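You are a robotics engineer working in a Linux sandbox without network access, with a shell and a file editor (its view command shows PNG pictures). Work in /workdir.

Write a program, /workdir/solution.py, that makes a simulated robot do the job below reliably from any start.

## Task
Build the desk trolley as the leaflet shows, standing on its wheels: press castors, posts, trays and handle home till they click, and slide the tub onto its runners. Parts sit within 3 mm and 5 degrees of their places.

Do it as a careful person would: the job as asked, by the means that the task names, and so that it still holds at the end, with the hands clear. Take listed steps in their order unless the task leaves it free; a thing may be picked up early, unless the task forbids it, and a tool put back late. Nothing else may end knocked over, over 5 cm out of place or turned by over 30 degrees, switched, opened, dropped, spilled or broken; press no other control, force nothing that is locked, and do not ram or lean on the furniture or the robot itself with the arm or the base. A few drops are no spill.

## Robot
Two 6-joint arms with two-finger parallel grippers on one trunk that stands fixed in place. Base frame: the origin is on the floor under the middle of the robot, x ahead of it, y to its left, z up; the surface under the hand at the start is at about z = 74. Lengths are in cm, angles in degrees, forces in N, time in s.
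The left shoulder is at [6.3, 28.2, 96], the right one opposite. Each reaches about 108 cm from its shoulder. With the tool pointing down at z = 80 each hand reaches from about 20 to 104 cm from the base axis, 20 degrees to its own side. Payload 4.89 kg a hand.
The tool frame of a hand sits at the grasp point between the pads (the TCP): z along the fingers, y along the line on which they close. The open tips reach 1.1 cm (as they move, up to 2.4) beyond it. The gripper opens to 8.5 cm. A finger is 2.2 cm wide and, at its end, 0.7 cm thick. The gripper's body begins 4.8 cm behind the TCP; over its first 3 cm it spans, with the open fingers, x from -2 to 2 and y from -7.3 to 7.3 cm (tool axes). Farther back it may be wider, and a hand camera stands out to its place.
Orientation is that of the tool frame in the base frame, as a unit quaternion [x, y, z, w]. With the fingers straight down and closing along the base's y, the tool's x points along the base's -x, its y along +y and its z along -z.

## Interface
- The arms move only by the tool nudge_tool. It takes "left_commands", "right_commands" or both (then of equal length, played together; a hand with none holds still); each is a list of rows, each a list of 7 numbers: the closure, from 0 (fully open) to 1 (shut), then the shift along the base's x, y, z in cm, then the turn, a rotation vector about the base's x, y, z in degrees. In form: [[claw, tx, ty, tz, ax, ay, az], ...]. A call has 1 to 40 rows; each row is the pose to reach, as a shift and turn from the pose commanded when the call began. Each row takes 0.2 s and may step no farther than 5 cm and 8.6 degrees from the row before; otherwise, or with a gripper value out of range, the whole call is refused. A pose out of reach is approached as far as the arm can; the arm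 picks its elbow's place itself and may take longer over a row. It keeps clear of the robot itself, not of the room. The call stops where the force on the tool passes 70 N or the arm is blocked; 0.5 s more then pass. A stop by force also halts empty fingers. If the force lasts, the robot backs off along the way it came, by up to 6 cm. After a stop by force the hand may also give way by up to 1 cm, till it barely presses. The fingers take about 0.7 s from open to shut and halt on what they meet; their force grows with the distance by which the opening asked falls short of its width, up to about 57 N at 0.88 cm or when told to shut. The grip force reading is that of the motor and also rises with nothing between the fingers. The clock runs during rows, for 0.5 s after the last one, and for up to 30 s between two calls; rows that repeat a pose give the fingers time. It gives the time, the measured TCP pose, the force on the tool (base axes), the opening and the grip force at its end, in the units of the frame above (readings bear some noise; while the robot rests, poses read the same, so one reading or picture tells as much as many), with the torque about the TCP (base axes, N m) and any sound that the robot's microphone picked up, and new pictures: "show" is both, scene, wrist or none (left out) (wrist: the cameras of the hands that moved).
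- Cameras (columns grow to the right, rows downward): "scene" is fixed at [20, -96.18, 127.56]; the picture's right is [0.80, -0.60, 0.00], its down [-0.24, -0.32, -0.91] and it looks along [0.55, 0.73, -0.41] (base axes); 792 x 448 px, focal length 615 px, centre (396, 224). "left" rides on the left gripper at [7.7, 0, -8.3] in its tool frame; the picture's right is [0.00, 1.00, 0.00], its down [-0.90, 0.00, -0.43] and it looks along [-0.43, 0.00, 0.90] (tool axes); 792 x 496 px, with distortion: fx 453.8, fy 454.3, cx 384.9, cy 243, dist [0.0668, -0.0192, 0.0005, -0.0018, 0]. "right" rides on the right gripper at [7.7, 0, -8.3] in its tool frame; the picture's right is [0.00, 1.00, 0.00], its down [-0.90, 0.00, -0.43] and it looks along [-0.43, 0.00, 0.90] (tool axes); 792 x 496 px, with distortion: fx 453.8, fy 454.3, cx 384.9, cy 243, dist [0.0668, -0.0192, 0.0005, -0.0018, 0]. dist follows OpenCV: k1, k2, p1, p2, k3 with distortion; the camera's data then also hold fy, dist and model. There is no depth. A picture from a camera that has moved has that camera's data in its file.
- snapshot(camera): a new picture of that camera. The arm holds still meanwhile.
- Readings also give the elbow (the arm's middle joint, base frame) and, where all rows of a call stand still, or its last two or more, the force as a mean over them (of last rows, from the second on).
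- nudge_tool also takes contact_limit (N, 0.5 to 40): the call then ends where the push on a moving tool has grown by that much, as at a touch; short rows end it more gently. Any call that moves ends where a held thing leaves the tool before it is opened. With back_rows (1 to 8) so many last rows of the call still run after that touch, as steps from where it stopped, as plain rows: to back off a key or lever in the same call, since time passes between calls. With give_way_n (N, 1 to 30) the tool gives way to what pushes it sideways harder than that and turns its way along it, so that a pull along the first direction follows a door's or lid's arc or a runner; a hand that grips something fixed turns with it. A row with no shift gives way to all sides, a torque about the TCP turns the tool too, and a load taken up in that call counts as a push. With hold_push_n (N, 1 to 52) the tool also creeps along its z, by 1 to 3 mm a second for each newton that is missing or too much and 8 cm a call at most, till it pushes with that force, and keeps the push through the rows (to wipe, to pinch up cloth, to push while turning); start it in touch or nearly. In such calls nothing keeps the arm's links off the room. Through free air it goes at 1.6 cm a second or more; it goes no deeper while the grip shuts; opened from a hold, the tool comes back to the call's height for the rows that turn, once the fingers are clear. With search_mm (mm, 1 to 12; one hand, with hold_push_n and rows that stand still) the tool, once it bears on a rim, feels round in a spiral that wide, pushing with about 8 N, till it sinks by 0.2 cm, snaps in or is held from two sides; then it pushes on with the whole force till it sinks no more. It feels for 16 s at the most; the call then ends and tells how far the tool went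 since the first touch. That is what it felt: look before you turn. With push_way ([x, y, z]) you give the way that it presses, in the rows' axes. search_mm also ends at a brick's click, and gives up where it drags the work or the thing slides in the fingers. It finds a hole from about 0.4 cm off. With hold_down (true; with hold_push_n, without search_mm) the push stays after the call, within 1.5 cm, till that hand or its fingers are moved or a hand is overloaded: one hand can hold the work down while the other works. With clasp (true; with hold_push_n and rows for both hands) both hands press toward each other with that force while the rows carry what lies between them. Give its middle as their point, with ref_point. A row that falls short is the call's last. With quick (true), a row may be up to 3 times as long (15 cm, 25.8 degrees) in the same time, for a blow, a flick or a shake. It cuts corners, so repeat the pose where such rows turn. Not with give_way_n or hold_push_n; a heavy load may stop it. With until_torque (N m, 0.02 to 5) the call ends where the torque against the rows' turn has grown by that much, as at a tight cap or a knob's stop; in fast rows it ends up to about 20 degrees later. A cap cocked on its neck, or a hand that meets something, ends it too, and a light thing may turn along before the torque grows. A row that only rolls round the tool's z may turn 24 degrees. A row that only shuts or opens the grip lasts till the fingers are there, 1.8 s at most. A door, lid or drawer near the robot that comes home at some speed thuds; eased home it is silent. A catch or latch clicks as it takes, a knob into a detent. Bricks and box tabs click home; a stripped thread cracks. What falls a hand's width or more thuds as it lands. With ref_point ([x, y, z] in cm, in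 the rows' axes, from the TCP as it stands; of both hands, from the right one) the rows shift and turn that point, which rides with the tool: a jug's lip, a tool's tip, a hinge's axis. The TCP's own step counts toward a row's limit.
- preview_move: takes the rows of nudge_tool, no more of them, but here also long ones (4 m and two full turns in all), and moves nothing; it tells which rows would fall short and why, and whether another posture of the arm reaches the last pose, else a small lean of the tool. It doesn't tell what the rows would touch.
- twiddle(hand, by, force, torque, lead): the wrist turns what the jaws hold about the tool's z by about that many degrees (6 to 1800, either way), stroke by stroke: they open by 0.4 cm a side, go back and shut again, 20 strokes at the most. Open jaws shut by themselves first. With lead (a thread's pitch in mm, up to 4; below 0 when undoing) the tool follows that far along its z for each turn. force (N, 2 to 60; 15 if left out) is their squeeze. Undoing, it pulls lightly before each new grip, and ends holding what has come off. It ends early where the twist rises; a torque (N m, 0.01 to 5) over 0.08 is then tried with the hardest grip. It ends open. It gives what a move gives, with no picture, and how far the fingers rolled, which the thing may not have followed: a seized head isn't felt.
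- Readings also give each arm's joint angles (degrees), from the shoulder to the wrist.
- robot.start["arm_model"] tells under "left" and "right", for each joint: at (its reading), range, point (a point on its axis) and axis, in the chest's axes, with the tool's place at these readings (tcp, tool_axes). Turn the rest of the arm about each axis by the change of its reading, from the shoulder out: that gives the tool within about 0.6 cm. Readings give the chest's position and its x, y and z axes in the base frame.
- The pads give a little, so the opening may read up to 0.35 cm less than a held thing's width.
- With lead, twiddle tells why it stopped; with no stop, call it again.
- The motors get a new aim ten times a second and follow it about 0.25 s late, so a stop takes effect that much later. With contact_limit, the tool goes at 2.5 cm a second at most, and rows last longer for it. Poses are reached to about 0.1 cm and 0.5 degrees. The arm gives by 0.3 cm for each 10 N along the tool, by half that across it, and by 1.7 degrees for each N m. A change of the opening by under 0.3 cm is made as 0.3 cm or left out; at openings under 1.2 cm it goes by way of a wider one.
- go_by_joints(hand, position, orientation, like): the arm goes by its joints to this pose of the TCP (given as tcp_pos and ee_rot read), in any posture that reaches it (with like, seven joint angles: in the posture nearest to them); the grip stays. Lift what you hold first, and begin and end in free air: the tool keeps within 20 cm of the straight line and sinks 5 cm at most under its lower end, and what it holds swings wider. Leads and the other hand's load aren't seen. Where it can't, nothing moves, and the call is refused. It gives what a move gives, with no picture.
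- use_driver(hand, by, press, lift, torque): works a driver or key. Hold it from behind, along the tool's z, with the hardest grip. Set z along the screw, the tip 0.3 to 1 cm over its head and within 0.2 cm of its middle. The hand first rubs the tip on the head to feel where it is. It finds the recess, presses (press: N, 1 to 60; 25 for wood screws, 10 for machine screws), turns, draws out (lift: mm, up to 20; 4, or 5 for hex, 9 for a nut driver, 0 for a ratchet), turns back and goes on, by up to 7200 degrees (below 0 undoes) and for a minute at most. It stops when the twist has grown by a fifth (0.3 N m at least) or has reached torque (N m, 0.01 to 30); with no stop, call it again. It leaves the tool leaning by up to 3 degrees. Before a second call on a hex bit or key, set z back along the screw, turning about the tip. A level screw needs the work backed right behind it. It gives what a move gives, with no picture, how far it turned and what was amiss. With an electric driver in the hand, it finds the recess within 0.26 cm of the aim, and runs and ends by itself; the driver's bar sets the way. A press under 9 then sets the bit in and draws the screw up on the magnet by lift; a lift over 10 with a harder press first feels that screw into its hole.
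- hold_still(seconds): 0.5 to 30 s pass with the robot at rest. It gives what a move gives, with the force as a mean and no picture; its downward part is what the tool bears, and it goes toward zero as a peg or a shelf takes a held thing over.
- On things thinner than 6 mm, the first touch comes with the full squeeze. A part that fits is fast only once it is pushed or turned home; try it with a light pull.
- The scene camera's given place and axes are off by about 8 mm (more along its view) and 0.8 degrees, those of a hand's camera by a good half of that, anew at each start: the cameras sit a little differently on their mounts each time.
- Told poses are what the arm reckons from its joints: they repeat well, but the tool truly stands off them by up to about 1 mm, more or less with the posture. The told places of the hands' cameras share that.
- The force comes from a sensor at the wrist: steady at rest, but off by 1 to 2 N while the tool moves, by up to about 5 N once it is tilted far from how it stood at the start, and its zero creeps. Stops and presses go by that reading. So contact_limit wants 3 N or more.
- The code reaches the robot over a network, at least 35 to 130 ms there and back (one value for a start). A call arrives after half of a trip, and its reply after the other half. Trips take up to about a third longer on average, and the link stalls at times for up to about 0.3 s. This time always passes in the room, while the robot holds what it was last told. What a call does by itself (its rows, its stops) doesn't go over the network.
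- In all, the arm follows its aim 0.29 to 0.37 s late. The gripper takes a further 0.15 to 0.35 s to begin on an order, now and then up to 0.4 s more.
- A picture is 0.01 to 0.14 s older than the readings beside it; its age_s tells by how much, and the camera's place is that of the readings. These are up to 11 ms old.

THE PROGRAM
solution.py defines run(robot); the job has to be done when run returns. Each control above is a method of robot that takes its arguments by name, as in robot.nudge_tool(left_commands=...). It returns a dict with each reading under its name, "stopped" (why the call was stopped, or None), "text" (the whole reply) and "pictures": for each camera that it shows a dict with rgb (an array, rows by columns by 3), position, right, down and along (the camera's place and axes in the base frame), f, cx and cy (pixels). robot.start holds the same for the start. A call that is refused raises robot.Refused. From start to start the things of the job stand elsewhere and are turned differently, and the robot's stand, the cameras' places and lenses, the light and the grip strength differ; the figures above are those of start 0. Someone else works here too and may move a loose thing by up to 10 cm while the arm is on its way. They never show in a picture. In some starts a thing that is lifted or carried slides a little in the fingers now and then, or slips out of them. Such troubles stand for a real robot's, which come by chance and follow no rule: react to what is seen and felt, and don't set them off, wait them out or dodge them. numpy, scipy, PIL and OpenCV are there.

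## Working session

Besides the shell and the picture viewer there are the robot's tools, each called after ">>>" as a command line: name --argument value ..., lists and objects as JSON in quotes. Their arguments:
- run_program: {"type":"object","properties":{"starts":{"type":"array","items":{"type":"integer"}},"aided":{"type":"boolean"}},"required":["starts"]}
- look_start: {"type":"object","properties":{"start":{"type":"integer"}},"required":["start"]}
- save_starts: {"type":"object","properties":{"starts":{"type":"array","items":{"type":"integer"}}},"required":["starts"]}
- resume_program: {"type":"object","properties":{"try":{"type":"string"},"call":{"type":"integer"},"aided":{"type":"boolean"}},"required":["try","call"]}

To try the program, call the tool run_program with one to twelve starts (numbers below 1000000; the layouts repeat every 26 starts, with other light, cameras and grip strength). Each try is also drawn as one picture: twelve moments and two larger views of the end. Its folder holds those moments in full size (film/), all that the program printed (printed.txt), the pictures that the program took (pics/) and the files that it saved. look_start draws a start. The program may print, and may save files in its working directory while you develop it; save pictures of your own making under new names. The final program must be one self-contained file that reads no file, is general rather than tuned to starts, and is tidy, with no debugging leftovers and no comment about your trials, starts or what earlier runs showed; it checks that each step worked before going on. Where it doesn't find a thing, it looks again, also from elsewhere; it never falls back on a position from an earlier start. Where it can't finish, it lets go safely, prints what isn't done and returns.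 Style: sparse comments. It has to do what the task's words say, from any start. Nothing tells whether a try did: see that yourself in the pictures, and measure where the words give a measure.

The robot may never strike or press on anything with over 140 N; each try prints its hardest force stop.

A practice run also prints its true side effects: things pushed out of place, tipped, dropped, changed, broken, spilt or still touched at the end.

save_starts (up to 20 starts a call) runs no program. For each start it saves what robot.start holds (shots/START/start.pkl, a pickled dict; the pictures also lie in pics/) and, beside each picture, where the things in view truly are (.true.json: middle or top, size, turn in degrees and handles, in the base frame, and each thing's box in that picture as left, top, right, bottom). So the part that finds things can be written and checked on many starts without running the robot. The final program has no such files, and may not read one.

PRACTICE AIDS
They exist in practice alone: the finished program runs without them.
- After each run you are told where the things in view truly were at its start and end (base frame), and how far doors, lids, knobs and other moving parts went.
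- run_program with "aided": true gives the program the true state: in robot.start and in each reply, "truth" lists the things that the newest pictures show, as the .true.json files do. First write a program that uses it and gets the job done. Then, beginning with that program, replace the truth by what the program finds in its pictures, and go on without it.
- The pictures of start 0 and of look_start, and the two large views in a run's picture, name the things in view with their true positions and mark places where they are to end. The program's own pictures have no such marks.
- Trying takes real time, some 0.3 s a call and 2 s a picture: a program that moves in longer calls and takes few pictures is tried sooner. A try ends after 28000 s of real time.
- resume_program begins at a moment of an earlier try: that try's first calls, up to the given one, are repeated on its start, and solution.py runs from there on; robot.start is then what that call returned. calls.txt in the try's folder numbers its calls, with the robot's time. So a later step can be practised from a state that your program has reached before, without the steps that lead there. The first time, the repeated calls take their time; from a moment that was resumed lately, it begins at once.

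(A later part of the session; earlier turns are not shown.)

```bash
cd /workdir && cat src/g_find.py src/h_look.py
```

```text
# ---------------------------------------------------------------- finding things

CELL = 0.4
TRUSTED = 0.4
PLAN = np.moveaxis(np.mgrid[44:128:CELL, -88:66:CELL], 0, -1)


def share(views, P, colours, ignore=(), known=()):
    """For each point: in how many views it has one of the colours, and in how many it can be judged."""
    points = P.reshape(-1, 3).astype(np.float32)
    hits, seen = np.zeros((2, len(points)), np.float32)
    among = lambda kinds: np.isin(np.arange(HIDDEN + 1), kinds)
    for view in views:
        uv = view.project(points)
        inside = np.nonzero(view.within(uv))[0]
        u, v = np.rint(uv[inside]).astype(int).T
        label = view.shown()[v, u]
        for thing in known:
            outline = view.project(thing.corners(0.2))
            lo, hi = outline.min(0), outline.max(0)
            k = np.nonzero(among(thing.colours)[label] & (u > lo[0]) & (u < hi[0]) & (v > lo[1]) & (v < hi[1]))[0]
            if len(k):
                eye, Q = apply(inv(thing.T), view.eye), apply(inv(thing.T), points[inside[k]])
                depth = np.where(among(colours)[label[k]], 3, 1)[:, None]
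                label[k[thing.crate.hides(eye, eye + depth * (Q - eye), 0.2)]] = HIDDEN
        hits[inside] += among(colours)[label]
        seen[inside] += ~among((HIDDEN, *ignore))[label]
    return hits.reshape(P.shape[:-1]), seen.reshape(P.shape[:-1])


def level(height):
    return np.dstack([PLAN, np.full(PLAN.shape[:2], TABLE + height)])


def solidity(views, P, colours, ignore=(), known=()):
    hits, seen = share(views, P, colours, ignore, known)
    return (hits / (seen + 0.4)) ** 2


def open_table(table, leaflet):
    """The cells of the plan where a loose part can be."""
    x, y = np.moveaxis(PLAN, 2, 0)
    free = (x > table.edge + 0.5) & (y > table.sides[0] + 1) & (y < table.sides[1] - 1) & (x < leaflet.T[0, 3] + 20)
    depth, side, _ = np.moveaxis(apply(inv(leaflet.T), level(1)), 2, 0)
    return free & ((depth < -0.5) | (np.abs(side) > leaflet.bounds[1][1]))


def disc(radius):
    n = int(radius / CELL)
    kernel = (np.hypot(*np.mgrid[-n:n + 1, -n:n + 1]) * CELL <= radius).astype(np.float32)
    return kernel / kernel.sum()


def peaks(values, least, spacing, most):
    values, found = values.copy(), []
    while len(found) < most and values.max() > least:
        found.append(PLAN[np.unravel_index(values.argmax(), values.shape)])
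        values[np.linalg.norm(PLAN - found[-1], axis=2) < spacing] = 0
    return found


def beyond(size, yaw):
    """For the cells round a turned rectangle: how far outside it they lie."""
    n = int((np.hypot(*size) / 2 + 2.5) / CELL)
    grid = np.moveaxis(np.mgrid[-n:n + 1, -n:n + 1], 0, -1) * CELL
    return (np.abs(grid @ turn(Z, yaw)[:2, :2]) - np.array(size) / 2).max(2)


def find_rectangles(views, size, height, colours, most, known=(), ignore=(BLACK,)):
    """Poses on the table at which a rectangle of that colour stands out from what is around it."""
    hits, seen = share(views, level(height), colours, ignore, known)
    grey = share(views, level(height), (GREY,), known=known)[0]
    inside, around = (2 * hits - seen) / (seen + 0.1), (seen - 2 * (hits + grey)) / (seen + 0.1)
    yaws, scores = np.arange(0, 180, 5), []
    for yaw in yaws:
        out = beyond(size, yaw)
        kernels = [k.astype(np.float32) / k.sum() for k in ((out < 0) & (out > -3.5), (out > 0.3) & (out < 2))]
        scores.append(cv2.filter2D(inside, -1, kernels[0]) + cv2.filter2D(around, -1, kernels[1]))
    best, way = np.max(scores, 0), np.argmax(scores, 0)
    return [flat(*xy, TABLE, yaws[way[tuple(np.rint((xy - PLAN[0, 0]) / CELL).astype(int))]])
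            for xy in peaks(best, 0.75, min(size), most)]


@functools.lru_cache(4096)
def depth_along(shape, up):
    return shape.bounds(across(up).T)[0][2]


def lowest(shape, R):
    return depth_along(shape, tuple(R[2].round(3)))


def resting(shape, T, height=0.0):
    return pose(T[:3, :3], (*T[:2, 3], TABLE + height - lowest(shape, T[:3, :3])))


def best_views(views, thing, most, others=()):
    """The views that show most of the thing, and largest."""
    P = apply(thing.T, thing.core)
    worth = [view.sees(P, others).mean() ** 2 / np.linalg.norm(view.eye - thing.middle) for view in views]
    return [views[k] for k in np.argsort(worth)[::-1][:most] if worth[k] > 0.1 * max(worth)]


def best_fit(views, thing, poses, spread, others=(), most=3):
    """Fits the thing from each of the poses, and gives the fit that agrees best with the views."""
    thing = Thing(thing.name, thing.shape, poses[0], thing.colours)
    views = best_views(views, thing, most, others)
    pivot = (thing.bounds[0] + thing.bounds[1]) / 2
    fits = [Fit(thing.shape, T, spread, thing.colours, pivot=pivot) for T in poses]
    return max((adjust(views, [fit], COARSE, others=others) for fit in fits if views), key=lambda fit: fit.score,
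               default=fits[0])


def bodies(things, but=None):
    """What may hide a thing from a camera."""
    return [thing.body for thing in things if thing is not but and thing.name not in ("table", "leaflet")]


def presence(views, thing, others=()):
    """The share of the thing that has its colour in the views."""
    P = apply(thing.T, thing.core)
    hits = seen = 0
    for view in views:
        u, v = np.rint(view.project(P[view.sees(P, others)])).astype(int).T
        hits, seen = hits + np.isin(view.label[v, u], thing.colours).sum(), seen + len(u)
    return hits / (seen + 0.5)


def confirm(views, thing, spread, others=(), plan=COARSE):
    """Fits the thing from where it is thought to be; tells whether it is there."""
    views, before = best_views(views, thing, 4, others), thing.T
    if views:
        fit = adjust(views, [thing.fit(spread, pivot=np.mean(thing.bounds, 0))], plan, others=others)
        thing.T = fit.T
        if fit.score > TRUSTED and presence(views, thing, others) > 0.65:
            return True
    thing.T = before
    return False


def search(views, thing, points, xy, radius, rotations, heights, most, known):
    """Resting poses near xy that put the thing's points where the views have its colour."""
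    size, middle = 0.3, points.mean(0)
    half = radius + np.linalg.norm(points - middle, axis=1).max() + 2 * size
    corner = np.array([xy[0] - half, xy[1] - half, TABLE])
    turned = (points - middle) @ rotations.transpose(0, 2, 1)
    lift = np.array([-lowest(thing.shape, R) + R[2] @ middle for R in rotations])
    turned[:, :, 2] += lift[:, None]
    count = np.ceil(np.array([2 * half, 2 * half, turned[:, :, 2].max() + max(heights)]) / size).astype(int) + 2
    voxels = corner + size * np.moveaxis(np.indices(count), 0, -1)
    views = sorted(views, key=lambda view: -view.sees(voxels[::9, ::9, 4].reshape(-1, 3)).mean())[:7]
    solid = gaussian_filter(solidity(views, voxels, thing.colours, (), known), 0.8).ravel()
    steps = np.arange(-int(radius / size), int(radius / size) + 1, 1 + (radius > 2))
    shifts = np.array(list(itertools.product(steps, steps, np.rint(np.array(heights) / size).astype(int))))
    strides = np.array([count[1] * count[2], count[2], 1])
    found = []
    for R, up, cells in zip(rotations, lift, np.rint((turned + (half, half, 0)) / size).astype(int) @ strides):
        scores = solid[cells + (shifts @ strides)[:, None]].sum(1)
        found.append((scores.max(), pose(R, (*xy, TABLE + up) + size * shifts[scores.argmax()] - R @ middle)))
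    chosen = []
    for _, T in sorted(found, key=lambda pair: -pair[0])[:150]:
        if len(chosen) < most and all(apart(T, other)[1] > 28 for other in chosen):
            chosen.append(T)
    return chosen


LYING = [0.6, 0.6, 0.02, 0.05, 0.05, 4]
UPRIGHT = [0.4, 0.4, 0.02, 0.05, 0.05, 0.01]
LOOSE = [0.6, 0.6, 0.4, 8, 8, 8]
UPSIDE_DOWN = pose(turn(X, 180))


def find_table(views):
    """The table top as far as it is blue, and the leaflet that stands on it."""
    hits, seen = share(views, level(0), (BLUE,), (BLACK,))
    blue = cv2.morphologyEx((hits > 0.6 * seen).astype(np.uint8), cv2.MORPH_OPEN, np.ones((5, 5), np.uint8)) > 0
    if blue.sum() * CELL ** 2 < 1000:
        raise Trouble("the table is not in view")
    edge = np.median(PLAN[blue.argmax(0), 0, 0][blue.any(0)]) - CELL / 2
    right, left = np.percentile(PLAN[blue][:, 1], (0.3, 99.7))
    table = Thing("table", Shape().box((edge, right - 60, TABLE - 8), (edge + 90, left + 60, TABLE), 0), np.eye(4), ())
    table.edge, table.sides = edge, (right, left)
    covered = (hits <= 0.15 * seen).astype(np.float32)
    inside = (PLAN[..., 0] > edge + 20) & (PLAN[..., 1] > right + 20) & (PLAN[..., 1] < left - 20)
    feet = [(PLAN[-1, 0, 0], 0.0, 0.0)]
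    for yaw in range(-24, 25, 2):
        kernel = (beyond((12, 40), yaw) < 0).astype(np.float32)
        full = cv2.filter2D(covered, -1, kernel / kernel.sum(), borderType=cv2.BORDER_REPLICATE)
        spots = PLAN[inside & (full > 0.985)]
        if len(spots):
            feet.append((*spots[spots[:, 0] < spots[:, 0].min() + 0.5].mean(0), yaw))
    x, y, yaw = min(feet)
    T = flat(x, y, TABLE, yaw) @ pose(turn(Y, 28), -6 * X)
    return [table, Thing("leaflet", Shape().box((0, -23, -1), (14, 23, 33), 0), T, (GREY, CREAM, BLACK))]


def tray_poses(tray, T):
    ends = [T, T @ flat(0, 0, 0, 180)][:1 + (tray.name == "top")]
    return [resting(tray.shape, T @ side) for T in ends for side in (np.eye(4), UPSIDE_DOWN)]


def find_trays(views, trays, known=(), most_views=3):
    """Gives each tray the outline that it fits best."""
    spots = find_rectangles(views, (20.9, 13.9), 2.2, (CREAM,), len(trays) + 1, known)
    others = bodies(known)
    fits = [[best_fit(views, tray, tray_poses(tray, T), LYING, others, most_views) for T in spots] for tray in trays]
    for choice in sorted(itertools.permutations(range(len(spots)), len(trays)),
                         key=lambda choice: -sum(row[k].score for row, k in zip(fits, choice)))[:1]:
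        return [row[k] for row, k in zip(fits, choice)]
    return []


def find_tub(views, tub, known):
    fits = [best_fit(views, tub, [resting(tub.shape, T @ flat(0, 0, 0, yaw) @ side) for yaw in (0, 90)
                                  for side in (np.eye(4), UPSIDE_DOWN)], LYING, bodies(known))
            for T in find_rectangles(views, (12.6, 12.6), 3.5, (CREAM,), 2, known)]
    return max(fits, key=lambda fit: fit.score, default=None)


BLOCKS = ((20.0, 10.4, 1.8), (11.5, 11.1, 1.6), (15.5, 5.0, 1.8))


def find_block(views, size, known):
    """One of the wooden holders that the small parts came in, as a list."""
    x, y, z = size
    for T in find_rectangles(views, (x, y), z, (WOOD,), 1, known, (BLACK, CREAM)):
        block = Thing("holder", Shape().box((-x / 2, -y / 2, 0), (x / 2, y / 2, z)), T, (WOOD,))
        block.T = best_fit(views, block, [T, T @ flat(0, 0, 0, 90)][:1 + (x < 1.3 * y)], LYING, bodies(known), 5).T
        block.size = size
        return [block]
    return []


def find_racked_posts(views, rack, known):
    holes = [apply(rack.T, (x, y, BLOCKS[0][2])) for x in (-7.5, -2.5, 2.5, 7.5) for y in (-2.7, 2.7)]
    posts = [Thing("post", post_shape(), pose(None, hole)) for hole in holes]
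    posts = [post for post in posts if presence(views, post, bodies(known)) > 0.6]
    return [post for post in posts if confirm(views, post, UPRIGHT, bodies(known + posts, post))]


def spun(axes, step):
    return np.array([turn(Z, yaw) @ R for yaw in range(0, 360, step) for R in axes])


HALF_HANDLE = np.array([(0, 5.7, -0.7), (0, 5.7, 0.2), *LEG, (2.37, 2.8, 4.71), (2.37, 0.9, 4.71)])
SEARCHES = {
    "handle": (np.vstack([HALF_HANDLE, HALF_HANDLE @ MIRROR]),
               spun([turn(X, roll) @ turn(Y, tilt) for tilt in range(-135, 91, 15) for roll in (-14, 0, 14)], 10)),
    "post": (np.arange(-0.7, 8.3, 0.8)[:, None] * Z, spun([turn(Y, tilt) for tilt in (0, 70, 90, 110)], 10)),
    "castor": (np.array([AXLE + side * Y + turn(Y, a) @ (1.2 * X) for side in (-1.1, 1.1) for a in range(0, 360, 45)]
                        + [z * Z for z in (-0.9, -0.6, -0.3, 0, 0.3, 0.7)] * 2),
               spun([turn(Y, 52.3), turn(Y, -85)] + [turn(X, tilt) for tilt in (-90, -66, 66, 90)], 15))}


def fit_loose(views, thing, xy, radius, known):
    """The pose of a small part that lies near xy, on the table or on something low."""
    points, rotations = SEARCHES[thing.name]
    poses = search(views, thing, points, xy, radius, rotations, (0, 0.9, 1.7, 2.6), 5, known)
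    return best_fit(views, thing, poses, LOOSE, bodies(known), 4)


def find_slender(views, thing, known, free):
    """The handle, or a post that lies about."""
    solid = free * np.maximum.reduce([solidity(views, level(z), (CREAM,), (), known) for z in (0.9, 2.2, 3.6, 6.3)])
    fits = []
    for xy in peaks(cv2.filter2D((solid > 0.4) * solid, -1, disc(6)), 0.015, 8, 3):
        fits.append(fit_loose(views, thing, xy, 3.6, known))
        if fits[-1].score > 0.55:
            break
    return max(fits, key=lambda fit: fit.score, default=None)


def find_castors(views, known, free, most):
    solid = [solidity(views, level(z), (BLACK,), (GREY,), known) for z in (1.6, 3.3, 4.3)]
    solid = free * np.maximum.reduce([cv2.filter2D(k, -1, disc(1.3)) for k in solid])
    found = []
    for xy in peaks(solid, 0.2, 2.6, most + 3):
        if len(found) < most and all(math.dist(xy, apply(other.T, AXLE)[:2]) > 2.2 for other in found):
            castor = Thing("castor", castor_shape(), colours=(BLACK, GREY))
            fit = fit_loose(views, castor, xy, 1.3, known)
            castor.T = fit.T
            if fit.score > 0.4 and all(math.dist(apply(fit.T, AXLE), apply(other.T, AXLE)) > 2.3 for other in found):
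                found.append(castor)
    return found
# ---------------------------------------------------------------- taking stock

KIT = {"castor": 4, "post": 8, "shelf": 1, "top": 1, "handle": 1, "tub": 1}
SHAPES = {"castor": castor_shape(), "post": post_shape(), "shelf": tray_shape("shelf"), "top": tray_shape("top"),
          "handle": handle_shape(), "tub": tub_shape()}
STANDING = [0.5, 0.5, 0.08, 0.1, 0.1, 2]


def new_part(name, T=None):
    return Thing(name, SHAPES[name], T, (BLACK, GREY) if name == "castor" else (CREAM,))


class Looker(Mover):
    """Keeps track of the loose parts, and of the trolley, whose axes are those of its base."""

    def __init__(self, robot):
        super().__init__(robot)
        self.trolley = Thing("base", tray_shape("base"))
        self.wanted = dict(KIT)
        self.table = self.leaflet = None
        self.holders = []

    def parts(self, *names):
        return [thing for thing in self.things if thing.name in (names or KIT)]

    @property
    def upright(self):
        return self.trolley.T[2, 2] > 0

    def levelled(self, T):
        """The trolley's pose as it must be on the table: on its wheels, or on its rim."""
        level = flat(*T[:2, 3], TABLE + WHEELS_HIGH, heading(T[:3, 0]))
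        return level if T[2, 2] > 0 else shifted(level, (RIM - WHEELS_HIGH) * Z) @ UPSIDE_DOWN

    def sweep(self, scatter=0.0):
        """Pictures of the whole table from above."""
        views = []
        for arm, ys in ((self.right, (-8, -32, -56)), (self.left, (-6, 14, 34))):
            self.park(self.other(arm))
            self.spread(arm, OPEN)
            for x, y, pitch in [(70, y, 4) for y in ys] + [(97, y, 24) for y in ys[::-1]]:
                point = (x, y, TABLE) + scatter * self.random.uniform(-1, 1, 3)
                poses = [self.drawn_in(arm, sighting(point, distance, 0.5 * arm.bearing(point), pitch))
                         for distance in (44, 49, 54)]
                free = self.clearance(arm, poses) > 1.5
                if free.any():
                    self.travel(arm, poses[int(free.argmax())])
                    views.append(self.look(arm))
        return views

    def circle(self, arm, point):
        """Pictures of one spot from many sides, with the hand rolled both ways."""
        views = []
        for distance, yaw, pitch, roll in ((30, 0, 15, 0), (29, 0, 20, 85), (27, 40, 42, 0), (23, 0, 40, 0),
                                           (27, -40, 42, 0), (29, 0, 20, -85), (25, 0, 0, 0)):
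            poses = [sighting(point, distance + back, arm.bearing(point) + yaw, pitch + more, roll)
                     for back in (0, 4, 8) for more in (0, 8, 16, 24)]
            free = self.clearance(arm, poses) > 1.5
            if free.any():
                self.travel(arm, poses[int(free.argmax())])
                views.append(self.look(arm))
        return views

    def calibrate(self):
        """Finds how the hand cameras sit on their mounts, from pictures of the trays."""
        room = Thing("room", Shape().box((45, -95, 60), (130, 70, 86), 0).box((90, -50, 60), (130, 35, 90), 0)
                     .box((96, -50, 60), (130, 35, 102), 0), np.eye(4))
        self.things = [room]
        trays = [self.trolley, new_part("shelf"), new_part("top")]
        for scatter in (0, 4, 4):
            wide = self.sweep(scatter)
            found = find_trays(wide, trays, most_views=1)
            if found:
                break
        else:
            raise Trouble("the three trays are not in view")
        for tray, fit in zip(trays, found):
            tray.T = fit.T
        room.reshape(Shape().box((45, -95, 60), (130, 70, 85), 0))
        self.things = [room, find_table(wide)[1]]
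        close = []
        for arm in (self.left, self.right):
            self.park(self.other(arm))
            close += self.circle(arm, self.trolley.middle)
        self.align_cameras(trays, wide, close)
        self.table, self.leaflet = find_table(wide)
        self.things = [self.table, self.leaflet] + trays
        self.take_stock(wide + close)

    def align_cameras(self, trays, wide, close):
        mounts = [Mount(arm.camera) for arm in self.arms]
        fits = [tray.fit([1, 1, 0.02, 0.05, 0.05, 3]) for tray in trays]
        for fit, tray in zip(fits, trays):
            fit.views = wide + close if tray is self.trolley else best_views(wide, tray, 4)
        adjust(wide + close, fits, ((30, True), (22, True)) + COARSE + FINE[2:], mounts)
        for fit, tray in zip(fits, trays):
            tray.T = fit.T
        if fits[0].score < TRUSTED:
            raise Trouble("the cameras don't agree on the base")

    def find_trolley(self, views):
        trolley = self.trolley
        trolley.T = self.levelled(trolley.T)
        if confirm(views, trolley, STANDING):
            return
        tiers = 2 - self.wanted["shelf"] - self.wanted["top"]
        best = None
        for side in (np.eye(4), UPSIDE_DOWN)[:1 + (self.wanted["post"] == KIT["post"])]:
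            height = self.levelled(side)[2, 3] - TABLE + (2.2 + TIER * tiers) * (side[2, 2] > 0)
            for T in find_rectangles(views, (20.9, 13.9), height, (CREAM,), 3):
                poses = [self.levelled(T @ flat(0, 0, 0, yaw) @ side) for yaw in (0, 180)[:1 + (tiers == 2)]]
                fit = best_fit(views, trolley, poses, LYING)
                if fit.score > (best.score if best else TRUSTED):
                    best = fit
        if not best:
            raise Trouble("the trolley is not in view")
        trolley.T = best.T

    def take_stock(self, views):
        """Checks the things that are known against the views, and seeks the parts that are missing."""
        self.find_trolley(views)
        for thing in self.holders + self.parts():
            if not confirm(views, thing, LYING if thing in self.holders else LOOSE, bodies(self.things, thing)):
                self.things.remove(thing)
        self.holders = [thing for thing in self.holders if thing in self.things]
        missing = lambda name: self.wanted[name] - len(self.parts(name))
        known = lambda: self.things[1:]
        trays = [new_part(name) for name in ("shelf", "top") if missing(name)]
        for tray, fit in zip(trays, find_trays(views, trays, known()) if trays else ()):
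            self.note(tray.name, fit)
        if missing("tub"):
            self.note("tub", find_tub(views, new_part("tub"), known()))
        for size in BLOCKS:
            if all(holder.size != size for holder in self.holders):
                found = find_block(views, size, known())
                self.holders += found
                self.things += found
                if found and size == BLOCKS[0]:
                    self.things += find_racked_posts(views, found[0], known())[:max(missing("post"), 0)]
        free = open_table(self.table, self.leaflet)
        for name in ("handle", "post"):
            while missing(name) > 0 and self.note(name, find_slender(views, new_part(name), known(), free)):
                pass
        if missing("castor") > 0:
            self.things += find_castors(views, known(), free, missing("castor"))

    def note(self, name, fit):
        if fit and fit.score > TRUSTED:
            self.things.append(new_part(name, fit.T))
            return True

    def watch(self, arm, P, but=None, eyes=(), pitches=(38, 52, 64, 75), distances=(23, 29, 36)):
        """A picture with the points in sight, taken from another side than the eyes."""
        centre = P.mean(0)
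        poses = np.array([sighting(centre, distance, arm.bearing(centre) + yaw, pitch)
                          for distance in distances for pitch in pitches for yaw in range(-105, 106, 15)])
        lenses = (poses @ LENS)[:, :3, 3]
        cost = arm.strain(poses) + np.linalg.norm(lenses - centre, axis=1) / 20
        cost += np.linalg.norm(poses[:, :3, 3] - arm.T[:3, 3], axis=1) / 80
        for eye in eyes:
            cost += 1.5 * (unit(lenses - centre) @ unit(eye - centre)) ** 2
        other = self.other(arm)
        things = self.around(arm, [] if other.grasp else [other])
        screens = [(inv(thing.T), thing) for thing in things if thing is not but and thing is not self.table]
        best = np.inf, None
        for k in np.argsort(cost):
            if cost[k] >= best[0]:
                break
            hidden = np.zeros(len(P), bool)
            for back, thing in screens:
                eye, Q = apply(back, lenses[k]), apply(back, P)
                if thing.crate.hides(eye, Q).any():
                    hidden |= thing.shape.hides(eye, Q)
            if cost[k] + 3 * hidden.mean() < best[0] and self.clearance(arm, poses[[k]], things, care=4)[0] > 3:
                best = cost[k] + 3 * hidden.mean(), poses[k]
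        if best[1] is None:
            raise Trouble("there is no free place to look from")
        self.travel(arm, best[1])
        return self.look(arm)

    def nearer(self, thing):
        return min(self.arms, key=lambda arm: math.dist(arm.shoulder, thing.middle))

    def inspect(self, thing):
        """Finds from close by how a small part lies."""
        arm, views = self.nearer(thing), []
        for pitches in ((10, 25, 40), (45, 58), (45, 58)):
            views.append(self.watch(arm, apply(thing.T, thing.core), thing, [view.eye for view in views], pitches,
                                    (19, 24, 31) if thing.name == "castor" else (23, 29, 36)))
        rest = [other for other in self.things[1:] if other is not thing]
        if thing.name != "castor" and confirm(views, thing, LOOSE, bodies(rest)):
            return
        fit = fit_loose(views, thing, thing.middle[:2], 1.5, rest)
        thing.T = fit.T
        if not confirm(views, thing, LOOSE, bodies(rest), FINE):
            raise Trouble(f"the {thing.name} is not where it was")

    def locate_trolley(self, arm):
        self.trolley.T = self.levelled(self.trolley.T)
        corners = apply(self.trolley.T, CORNERS)
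        view = self.watch(arm, corners, self.trolley, pitches=(15, 28, 40), distances=(29, 34, 40))
        if not confirm([view], self.trolley, STANDING, bodies(self.things, self.trolley)):
            raise Trouble("the trolley is not where it was")
```

```bash
cd /workdir && cat src/i_grasp.py
```

```text
# ---------------------------------------------------------------- taking hold

class Grasp:
    """A tool pose in a part's axes. A castor held by its wheel swings, so it has other such poses later."""

    def __init__(self, T, width, opening, cost=0.0, later=None):
        self.T, self.width, self.opening, self.cost = T, width, opening, cost
        self.swings, self.later = bool(later), later or [(0.0, T)]


def jaws(point, closing, lean, depth, way=-Z):
    """The tool pose that has the point between its pads, depth beyond the TCP."""
    R = frame(way, closing) @ turn(Y, -lean)
    return pose(R, point - depth * R[:, 2])


def fan(point, closing, leans, depths, width, opening, cost=0.0, way=-Z, fussy=1 / 60):
    """Grasps that share a closing line; the first lean and depth are the best."""
    return [Grasp(jaws(point, side * closing, lean, depth, way), width, opening,
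                  cost + fussy * abs(lean - leans[0]) + 0.4 * abs(depth - depths[0]))
            for side in (1, -1) for lean in leans for depth in depths]


def castor_grasps():
    grasps = []
    for side, depth, opening in itertools.product((Y, -Y), (1.3, 1.8, 2.3), (4.2, 3.4)):
        later = [(abs(lean - 25) / 80, jaws(AXLE, side, lean, depth)) for lean in (25, 10, 40, -10, -25)]
        grasps += [Grasp(jaws(AXLE, side, lean, depth), WHEEL_WIDTH, opening, 0.6 * depth - 0.4 * opening + 0.9, later)
                   for lean in range(0, 360, 12)]
    return grasps + fan(AXLE + 0.05 * X, X, (45, 35, 55, -35, -45, -55), (1.2, 1.7, 2.2), 3.1, 4.6, 1.0, fussy=0)


def post_grasps():
    return [grasp for spin in range(0, 180, 15) for below, cost in ((1.2, 0), (2.6, 0.5))
            for grasp in fan((POST - below) * Z, turn(Z, spin) @ Y, (30, 20, 40, 50, 58), (0, 0.8, 1.6, 2.3), 2.0, 3.6, cost)]


def wall_grasps(point, closing, cost=0.0):
    return fan(np.array(point), closing, (10, -5, 25, -20, 35, -35, 45), (1.7, 2.1, 2.5), WALL, 3.0, cost, fussy=1 / 120)


def tray_grasps():
    long = [((x, k * (WALL_Y - WALL / 2), 1.4), Y, abs(x) / 15) for k in (1, -1) for x in (-5, -2.5, 0, 2.5, 5)]
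    short = [((k * (WALL_X - WALL / 2), y, 1.4), X, 1.0) for k in (1, -1) for y in (-1.5, 0, 1.5)]
    return [grasp for spot in long + short for grasp in wall_grasps(*spot)]


def bar_grasps(rolls, leans, places, depths):
    return [grasp for roll in rolls for y in places
            for grasp in fan(BAR + y * Y, turn(Y, roll) @ X, leans, depths, 1.58, 3.4, abs(y) / 8, turn(Y, roll) @ -Z, 1 / 120)]


def handle_grasps():
    legs = [grasp for side in (np.eye(3), MIRROR)
            for grasp in fan((LEG[1] + LEG[2]) / 2 @ side, Y, range(0, 360, 15), (1.0, 1.7, 2.1, 2.4), 1.6, 3.4, 0.3, fussy=0)]
    return legs + bar_grasps(range(0, 360, 15), (0, 20, -20, 35, -35, 48, -48), (0, 2.5, -2.5), (1.0, 1.7, 2.1, 2.4))


def base_grasps():
    """Over the floor and the rim of a long side, from beside it."""
    return [grasp for k in (1, -1) for x in (0, 2, -2)
            for grasp in fan(np.array([x, k * (WALL_Y - 1.5), RIM / 2]), Z, (0, 12, -12, 24, -24, 36, -36), (1.2, 1.7),
                             2.55, 4.6, abs(x) / 5, -k * Y)]


def touches(point, width, way=-Z):
    """The fingertips a little above a point, ready to press it."""
    return [Grasp(jaws(point - (0.7 + 1.1 * abs(np.sin(np.radians(lean)))) * way, turn(Z, spin) @ Y, lean, fingertip(width), way),
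                  width, width, abs(lean) / 25) for spin in range(0, 360, 15) for lean in (0, 8, 16, 25)]


GRASPS = {"castor": castor_grasps(), "post": post_grasps(), "shelf": tray_grasps(), "top": tray_grasps(),
          "handle": handle_grasps(), "base": base_grasps(),
          "tub": [grasp for k in (1, -1) for x in (0, 2, -2) for grasp in wall_grasps((x, k * TUB_WALL, 2.4), Y, abs(x) / 6)]}
BACK = (0, 1.5, 3, 6)


def slant(poses):
    """A cost for tools that don't point down."""
    return (np.degrees(np.arccos(np.clip(-poses[:, 2, 2], -1, 1))) / 60) ** 2


Plan = collections.namedtuple("Plan", "cost arm grasp hold goal")


class Handler(Looker):
    """Takes things up and puts them down."""

    def choose(self, thing, grasps, goals=None, arms=None, extra=(), held=False):
        """The easiest free grasp with which the thing can be set into one of the goals, given as (cost, pose)."""
        @functools.cache
        def tightness(arm, key, width, placing):
            T = np.frombuffer(key).reshape(4, 4)
            poses = [backed(T, by) for by in BACK] + [shifted(T, up * Z) for up in (1.5, 4)]
            room = self.clearance(arm, poses, self.around(arm, [self.other(arm), thing]) + list(extra), width, 1.0).min()
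            if room > 0 and not placing:
                room = min(room, self.clearance(arm, poses[:len(BACK)], [thing], width, 1.0).min())
            return np.inf if room < 0.17 else 2 * max(0.6 - room, 0)

        key = lambda T: (T.round(3) + 0.0).tobytes()
        picks = thing.T @ np.array([grasp.T for grasp in grasps])
        options = []
        for arm in arms or self.arms:
            first = np.array([grasp.cost for grasp in grasps]) + (0 if held else arm.strain(picks) + slant(picks))
            options += [(cost, arm, k) for k, cost in enumerate(first) if cost < 5]
        best = Plan(np.inf, None, None, None, None)
        for cost, arm, k in sorted(options, key=lambda option: option[0]):
            if cost >= best.cost:
                break
            grasp, ends = grasps[k], [(0.0, grasps[k].T, None)]
            if goals:
                ends = [(a + b, hold, j) for a, hold in grasp.later for j, (b, _) in enumerate(goals)]
                tools = np.array([goals[j][1] @ hold for _, hold, j in ends])
                more = np.array([end[0] for end in ends]) + arm.strain(tools) + slant(tools)
                ends = [(more[n], *ends[n][1:]) for n in np.argsort(more) if cost + more[n] < best.cost]
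            if ends and not held:
                cost += tightness(arm, key(picks[k]), grasp.opening, False)
            for more, hold, j in ends:
                if cost + more >= best.cost:
                    break
                total = cost + more + (tightness(arm, key(goals[j][1] @ hold), grasp.opening, True) if goals else 0)
                if total < best.cost:
                    best = Plan(total, arm, grasp, hold, j)
        return best if best.arm else None

    def approach(self, arm, thing, grasp, spread):
        """Brings the open fingers round the thing, after a last look at it."""
        self.spread(arm, grasp.opening)
        self.travel(arm, backed(thing.T @ grasp.T, BACK[-1]))
        if not confirm([self.look(arm)], thing, spread, bodies(self.things, thing)):
            raise Trouble(f"the {thing.name} is not where it was")
        other = self.other(arm)
        if other.load is thing:
            other.hold = inv(other.T) @ thing.T
        T = thing.T @ grasp.T
        if self.clearance(arm, [backed(T, by) for by in BACK], width=grasp.opening, care=1).min() < 0:
            raise Trouble(f"there is no room for the fingers at the {thing.name}")
        if not (self.settle(arm, backed(T, 4)) and self.slide(arm, T, 0.8, 6) and apart(arm.T, T)[0] < 0.3):
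            self.slide(arm, backed(T, BACK[-1]))
            raise Trouble(f"the fingers didn't get to the {thing.name}")

    def seize(self, arm, thing, grasp, spread):
        self.approach(arm, thing, grasp, spread)
        arm.grasp = grasp
        self.spread(arm, 0)
        if abs(arm.width - grasp.width) > 0.2 + 0.06 * grasp.width:
            self.let_go(arm)
            raise Trouble(f"the fingers missed the {thing.name}")

    def take(self, arm, thing, grasp):
        spread = [0.3, 0.3, 0.1, 1, 1, 3] if thing.name == "castor" or self.other(arm).load else [0.4, 0.4, 0.08, 0.3, 0.3, 2]
        self.seize(arm, thing, grasp, spread)
        arm.load, arm.hold, arm.held_width = thing, inv(arm.T) @ thing.T, arm.width
        arm.lay = thing.T[:3, :3]

    def pick(self, arm, thing, grasp):
        self.take(arm, thing, grasp)
        self.shift(arm, 4 * Z, 1.5)

    def let_go(self, arm):
        grasp, arm.grasp, arm.load = arm.grasp, None, None
        self.spread(arm, grasp.opening)
        ways = [backed(arm.aim, 6), shifted(arm.aim, 6 * Z), shifted(backed(arm.aim, 4), 4 * Z)]
        rooms = [self.clearance(arm, course(arm.side, arm.aim, T, 1.0), width=arm.gap).min() for T in ways]
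        self.slide(arm, ways[int(np.argmax(np.array(rooms) + (0.2, 0, 0)))], 2.0)

    def set_down(self, arm, T):
        """Lowers the load to that pose, or till it touches, and lets go."""
        goal = T @ inv(arm.hold)
        self.travel(arm, shifted(goal, 3.5 * Z))
        self.slide(arm, goal, 0.4, 5)
        self.relax(arm)
        self.let_go(arm)

    def put_aside(self, arm, avoid=()):
        """Lays the load on a free spot of the table, the way that it lay before."""
        thing = arm.load
        lay = pose(arm.lay, -arm.lay @ np.mean(thing.bounds, 0))
        spots = [(x, y) for x in self.table.edge + np.arange(9, 34, 3.0) for y in np.arange(-48, 36, 3.0)]
        spots = sorted(spots, key=lambda xy: math.dist(xy, thing.middle[:2]))
        things = self.things[1:] + list(avoid)
        for least in (4.0, 2.5, 1.0):
            goals = []
            for xy, yaw in itertools.product(spots, (0, 45, -45, 90, -90, 180)):
                T = resting(thing.shape, flat(*xy, 0, yaw) @ lay)
                if room_for(thing, [T], things, 5)[0] > least:
                    goals.append((abs(yaw) / 300 + math.dist(xy, thing.middle[:2]) / 60, T))
                if len(goals) == 60:
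                    break
            grasp = Grasp(inv(arm.hold), arm.grasp.width, arm.grasp.opening)
            plan = goals and self.choose(thing, [grasp], goals, [arm], held=True)
            if plan:
                return self.set_down(arm, goals[plan.goal][1])
        raise Trouble(f"there is no free spot for the {thing.name}")

    def hand_over(self, giver, grasps, goals):
        """Passes the load to the other hand, in a grasp that serves one of the goals."""
        taker, thing = self.other(giver), giver.load
        plans = [self.choose(thing, [grasp], goals, [taker], held=True) for grasp in grasps]
        places = np.tile(np.eye(4), (6000, 1, 1))
        places[:, :3, :3] = Rotation.random(len(places), self.random).as_matrix()
        places[:, :3, 3] = self.random.uniform((self.table.edge + 10, -45, 84), (self.table.edge + 22, 30, 112), (len(places), 3))
        gives = places @ inv(giver.hold)
        first = giver.strain(gives) + slant(gives) + (places[:, 2, 3] - TABLE) / 20
        options = []
        for plan in filter(None, plans):
            takes = places @ plan.grasp.T
            cost = first + plan.cost + taker.strain(takes) + slant(takes)
            options += [(cost[k], k, plan) for k in np.argsort(cost)[:150] if np.isfinite(cost[k])]
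        rest = self.around(giver, [taker, thing])
        for _, k, plan in sorted(options, key=lambda option: option[0])[:1500]:
            give, take = [backed(gives[k], by) for by in BACK], [backed(places[k] @ plan.grasp.T, by) for by in BACK]
            if (self.clearance(giver, give, rest).min() > 2.5 and self.clearance(taker, take, rest, 3.4).min() > 2.5
                    and self.clearance(taker, take, giver.things(give[0], 3.4), 3.4).min() > 0.8
                    and self.clearance(giver, give, taker.things(take[0], 3.4), 3.4).min() > 0.8):
                break
        else:
            raise Trouble(f"there is no room to pass the {thing.name} on")
        self.travel(giver, gives[k])
        self.measure(giver)
        self.take(taker, thing, plan.grasp)
        taker.lay = giver.lay
        self.let_go(giver)
        return plan

    def measure(self, arm, spot=None):
        """Finds afresh how the load sits in the hand and, with a spot on it to watch, where the trolley stands."""
        helper, thing = self.other(arm), arm.load
        P = apply(thing.T, thing.core[::1 + len(thing.core) // 12])
        P = P if spot is None else np.vstack([P, np.tile(spot, (len(P) // 2, 1))])
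        self.pause()
        own = self.look(arm)
        views = [own, self.look(helper) if helper.grasp else self.watch(helper, P, thing, [own.eye])]
        swings = arm.grasp.swings
        if swings:
            thing.T = thing.T @ about_axle(arm.swing)
        pivot = AXLE if swings else apply(inv(arm.hold), 1.2 * Z)
        fits = [thing.fit([0.3, 0.06, 0.3, 1.5, 8 if swings else 4, 1.5], axes=arm.T[:3, :3], pivot=pivot)]
        if spot is not None:
            self.trolley.T = self.levelled(self.trolley.T)
            fits.append(self.trolley.fit(STANDING))
        others = bodies([other for other in self.things if other is not thing and (spot is None or other is not self.trolley)])
        error = helper.camera.error
        adjust(views, fits, COARSE, [Mount(helper.camera, (0.1, 0.1, 0.1), 0.1)], others)
        helper.camera.error = error
        if min(fit.score for fit in fits) < TRUSTED:
            raise Trouble(f"the {thing.name} or the trolley is not where it was")
        for body, fit in zip((thing, self.trolley), fits):
            body.T = fit.T
        if swings:
            arm.swing = np.degrees(np.arctan2(-thing.T[2, 0], thing.T[2, 2]))
            thing.T = thing.T @ about_axle(-arm.swing)
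        arm.hold = inv(arm.T) @ thing.T
```

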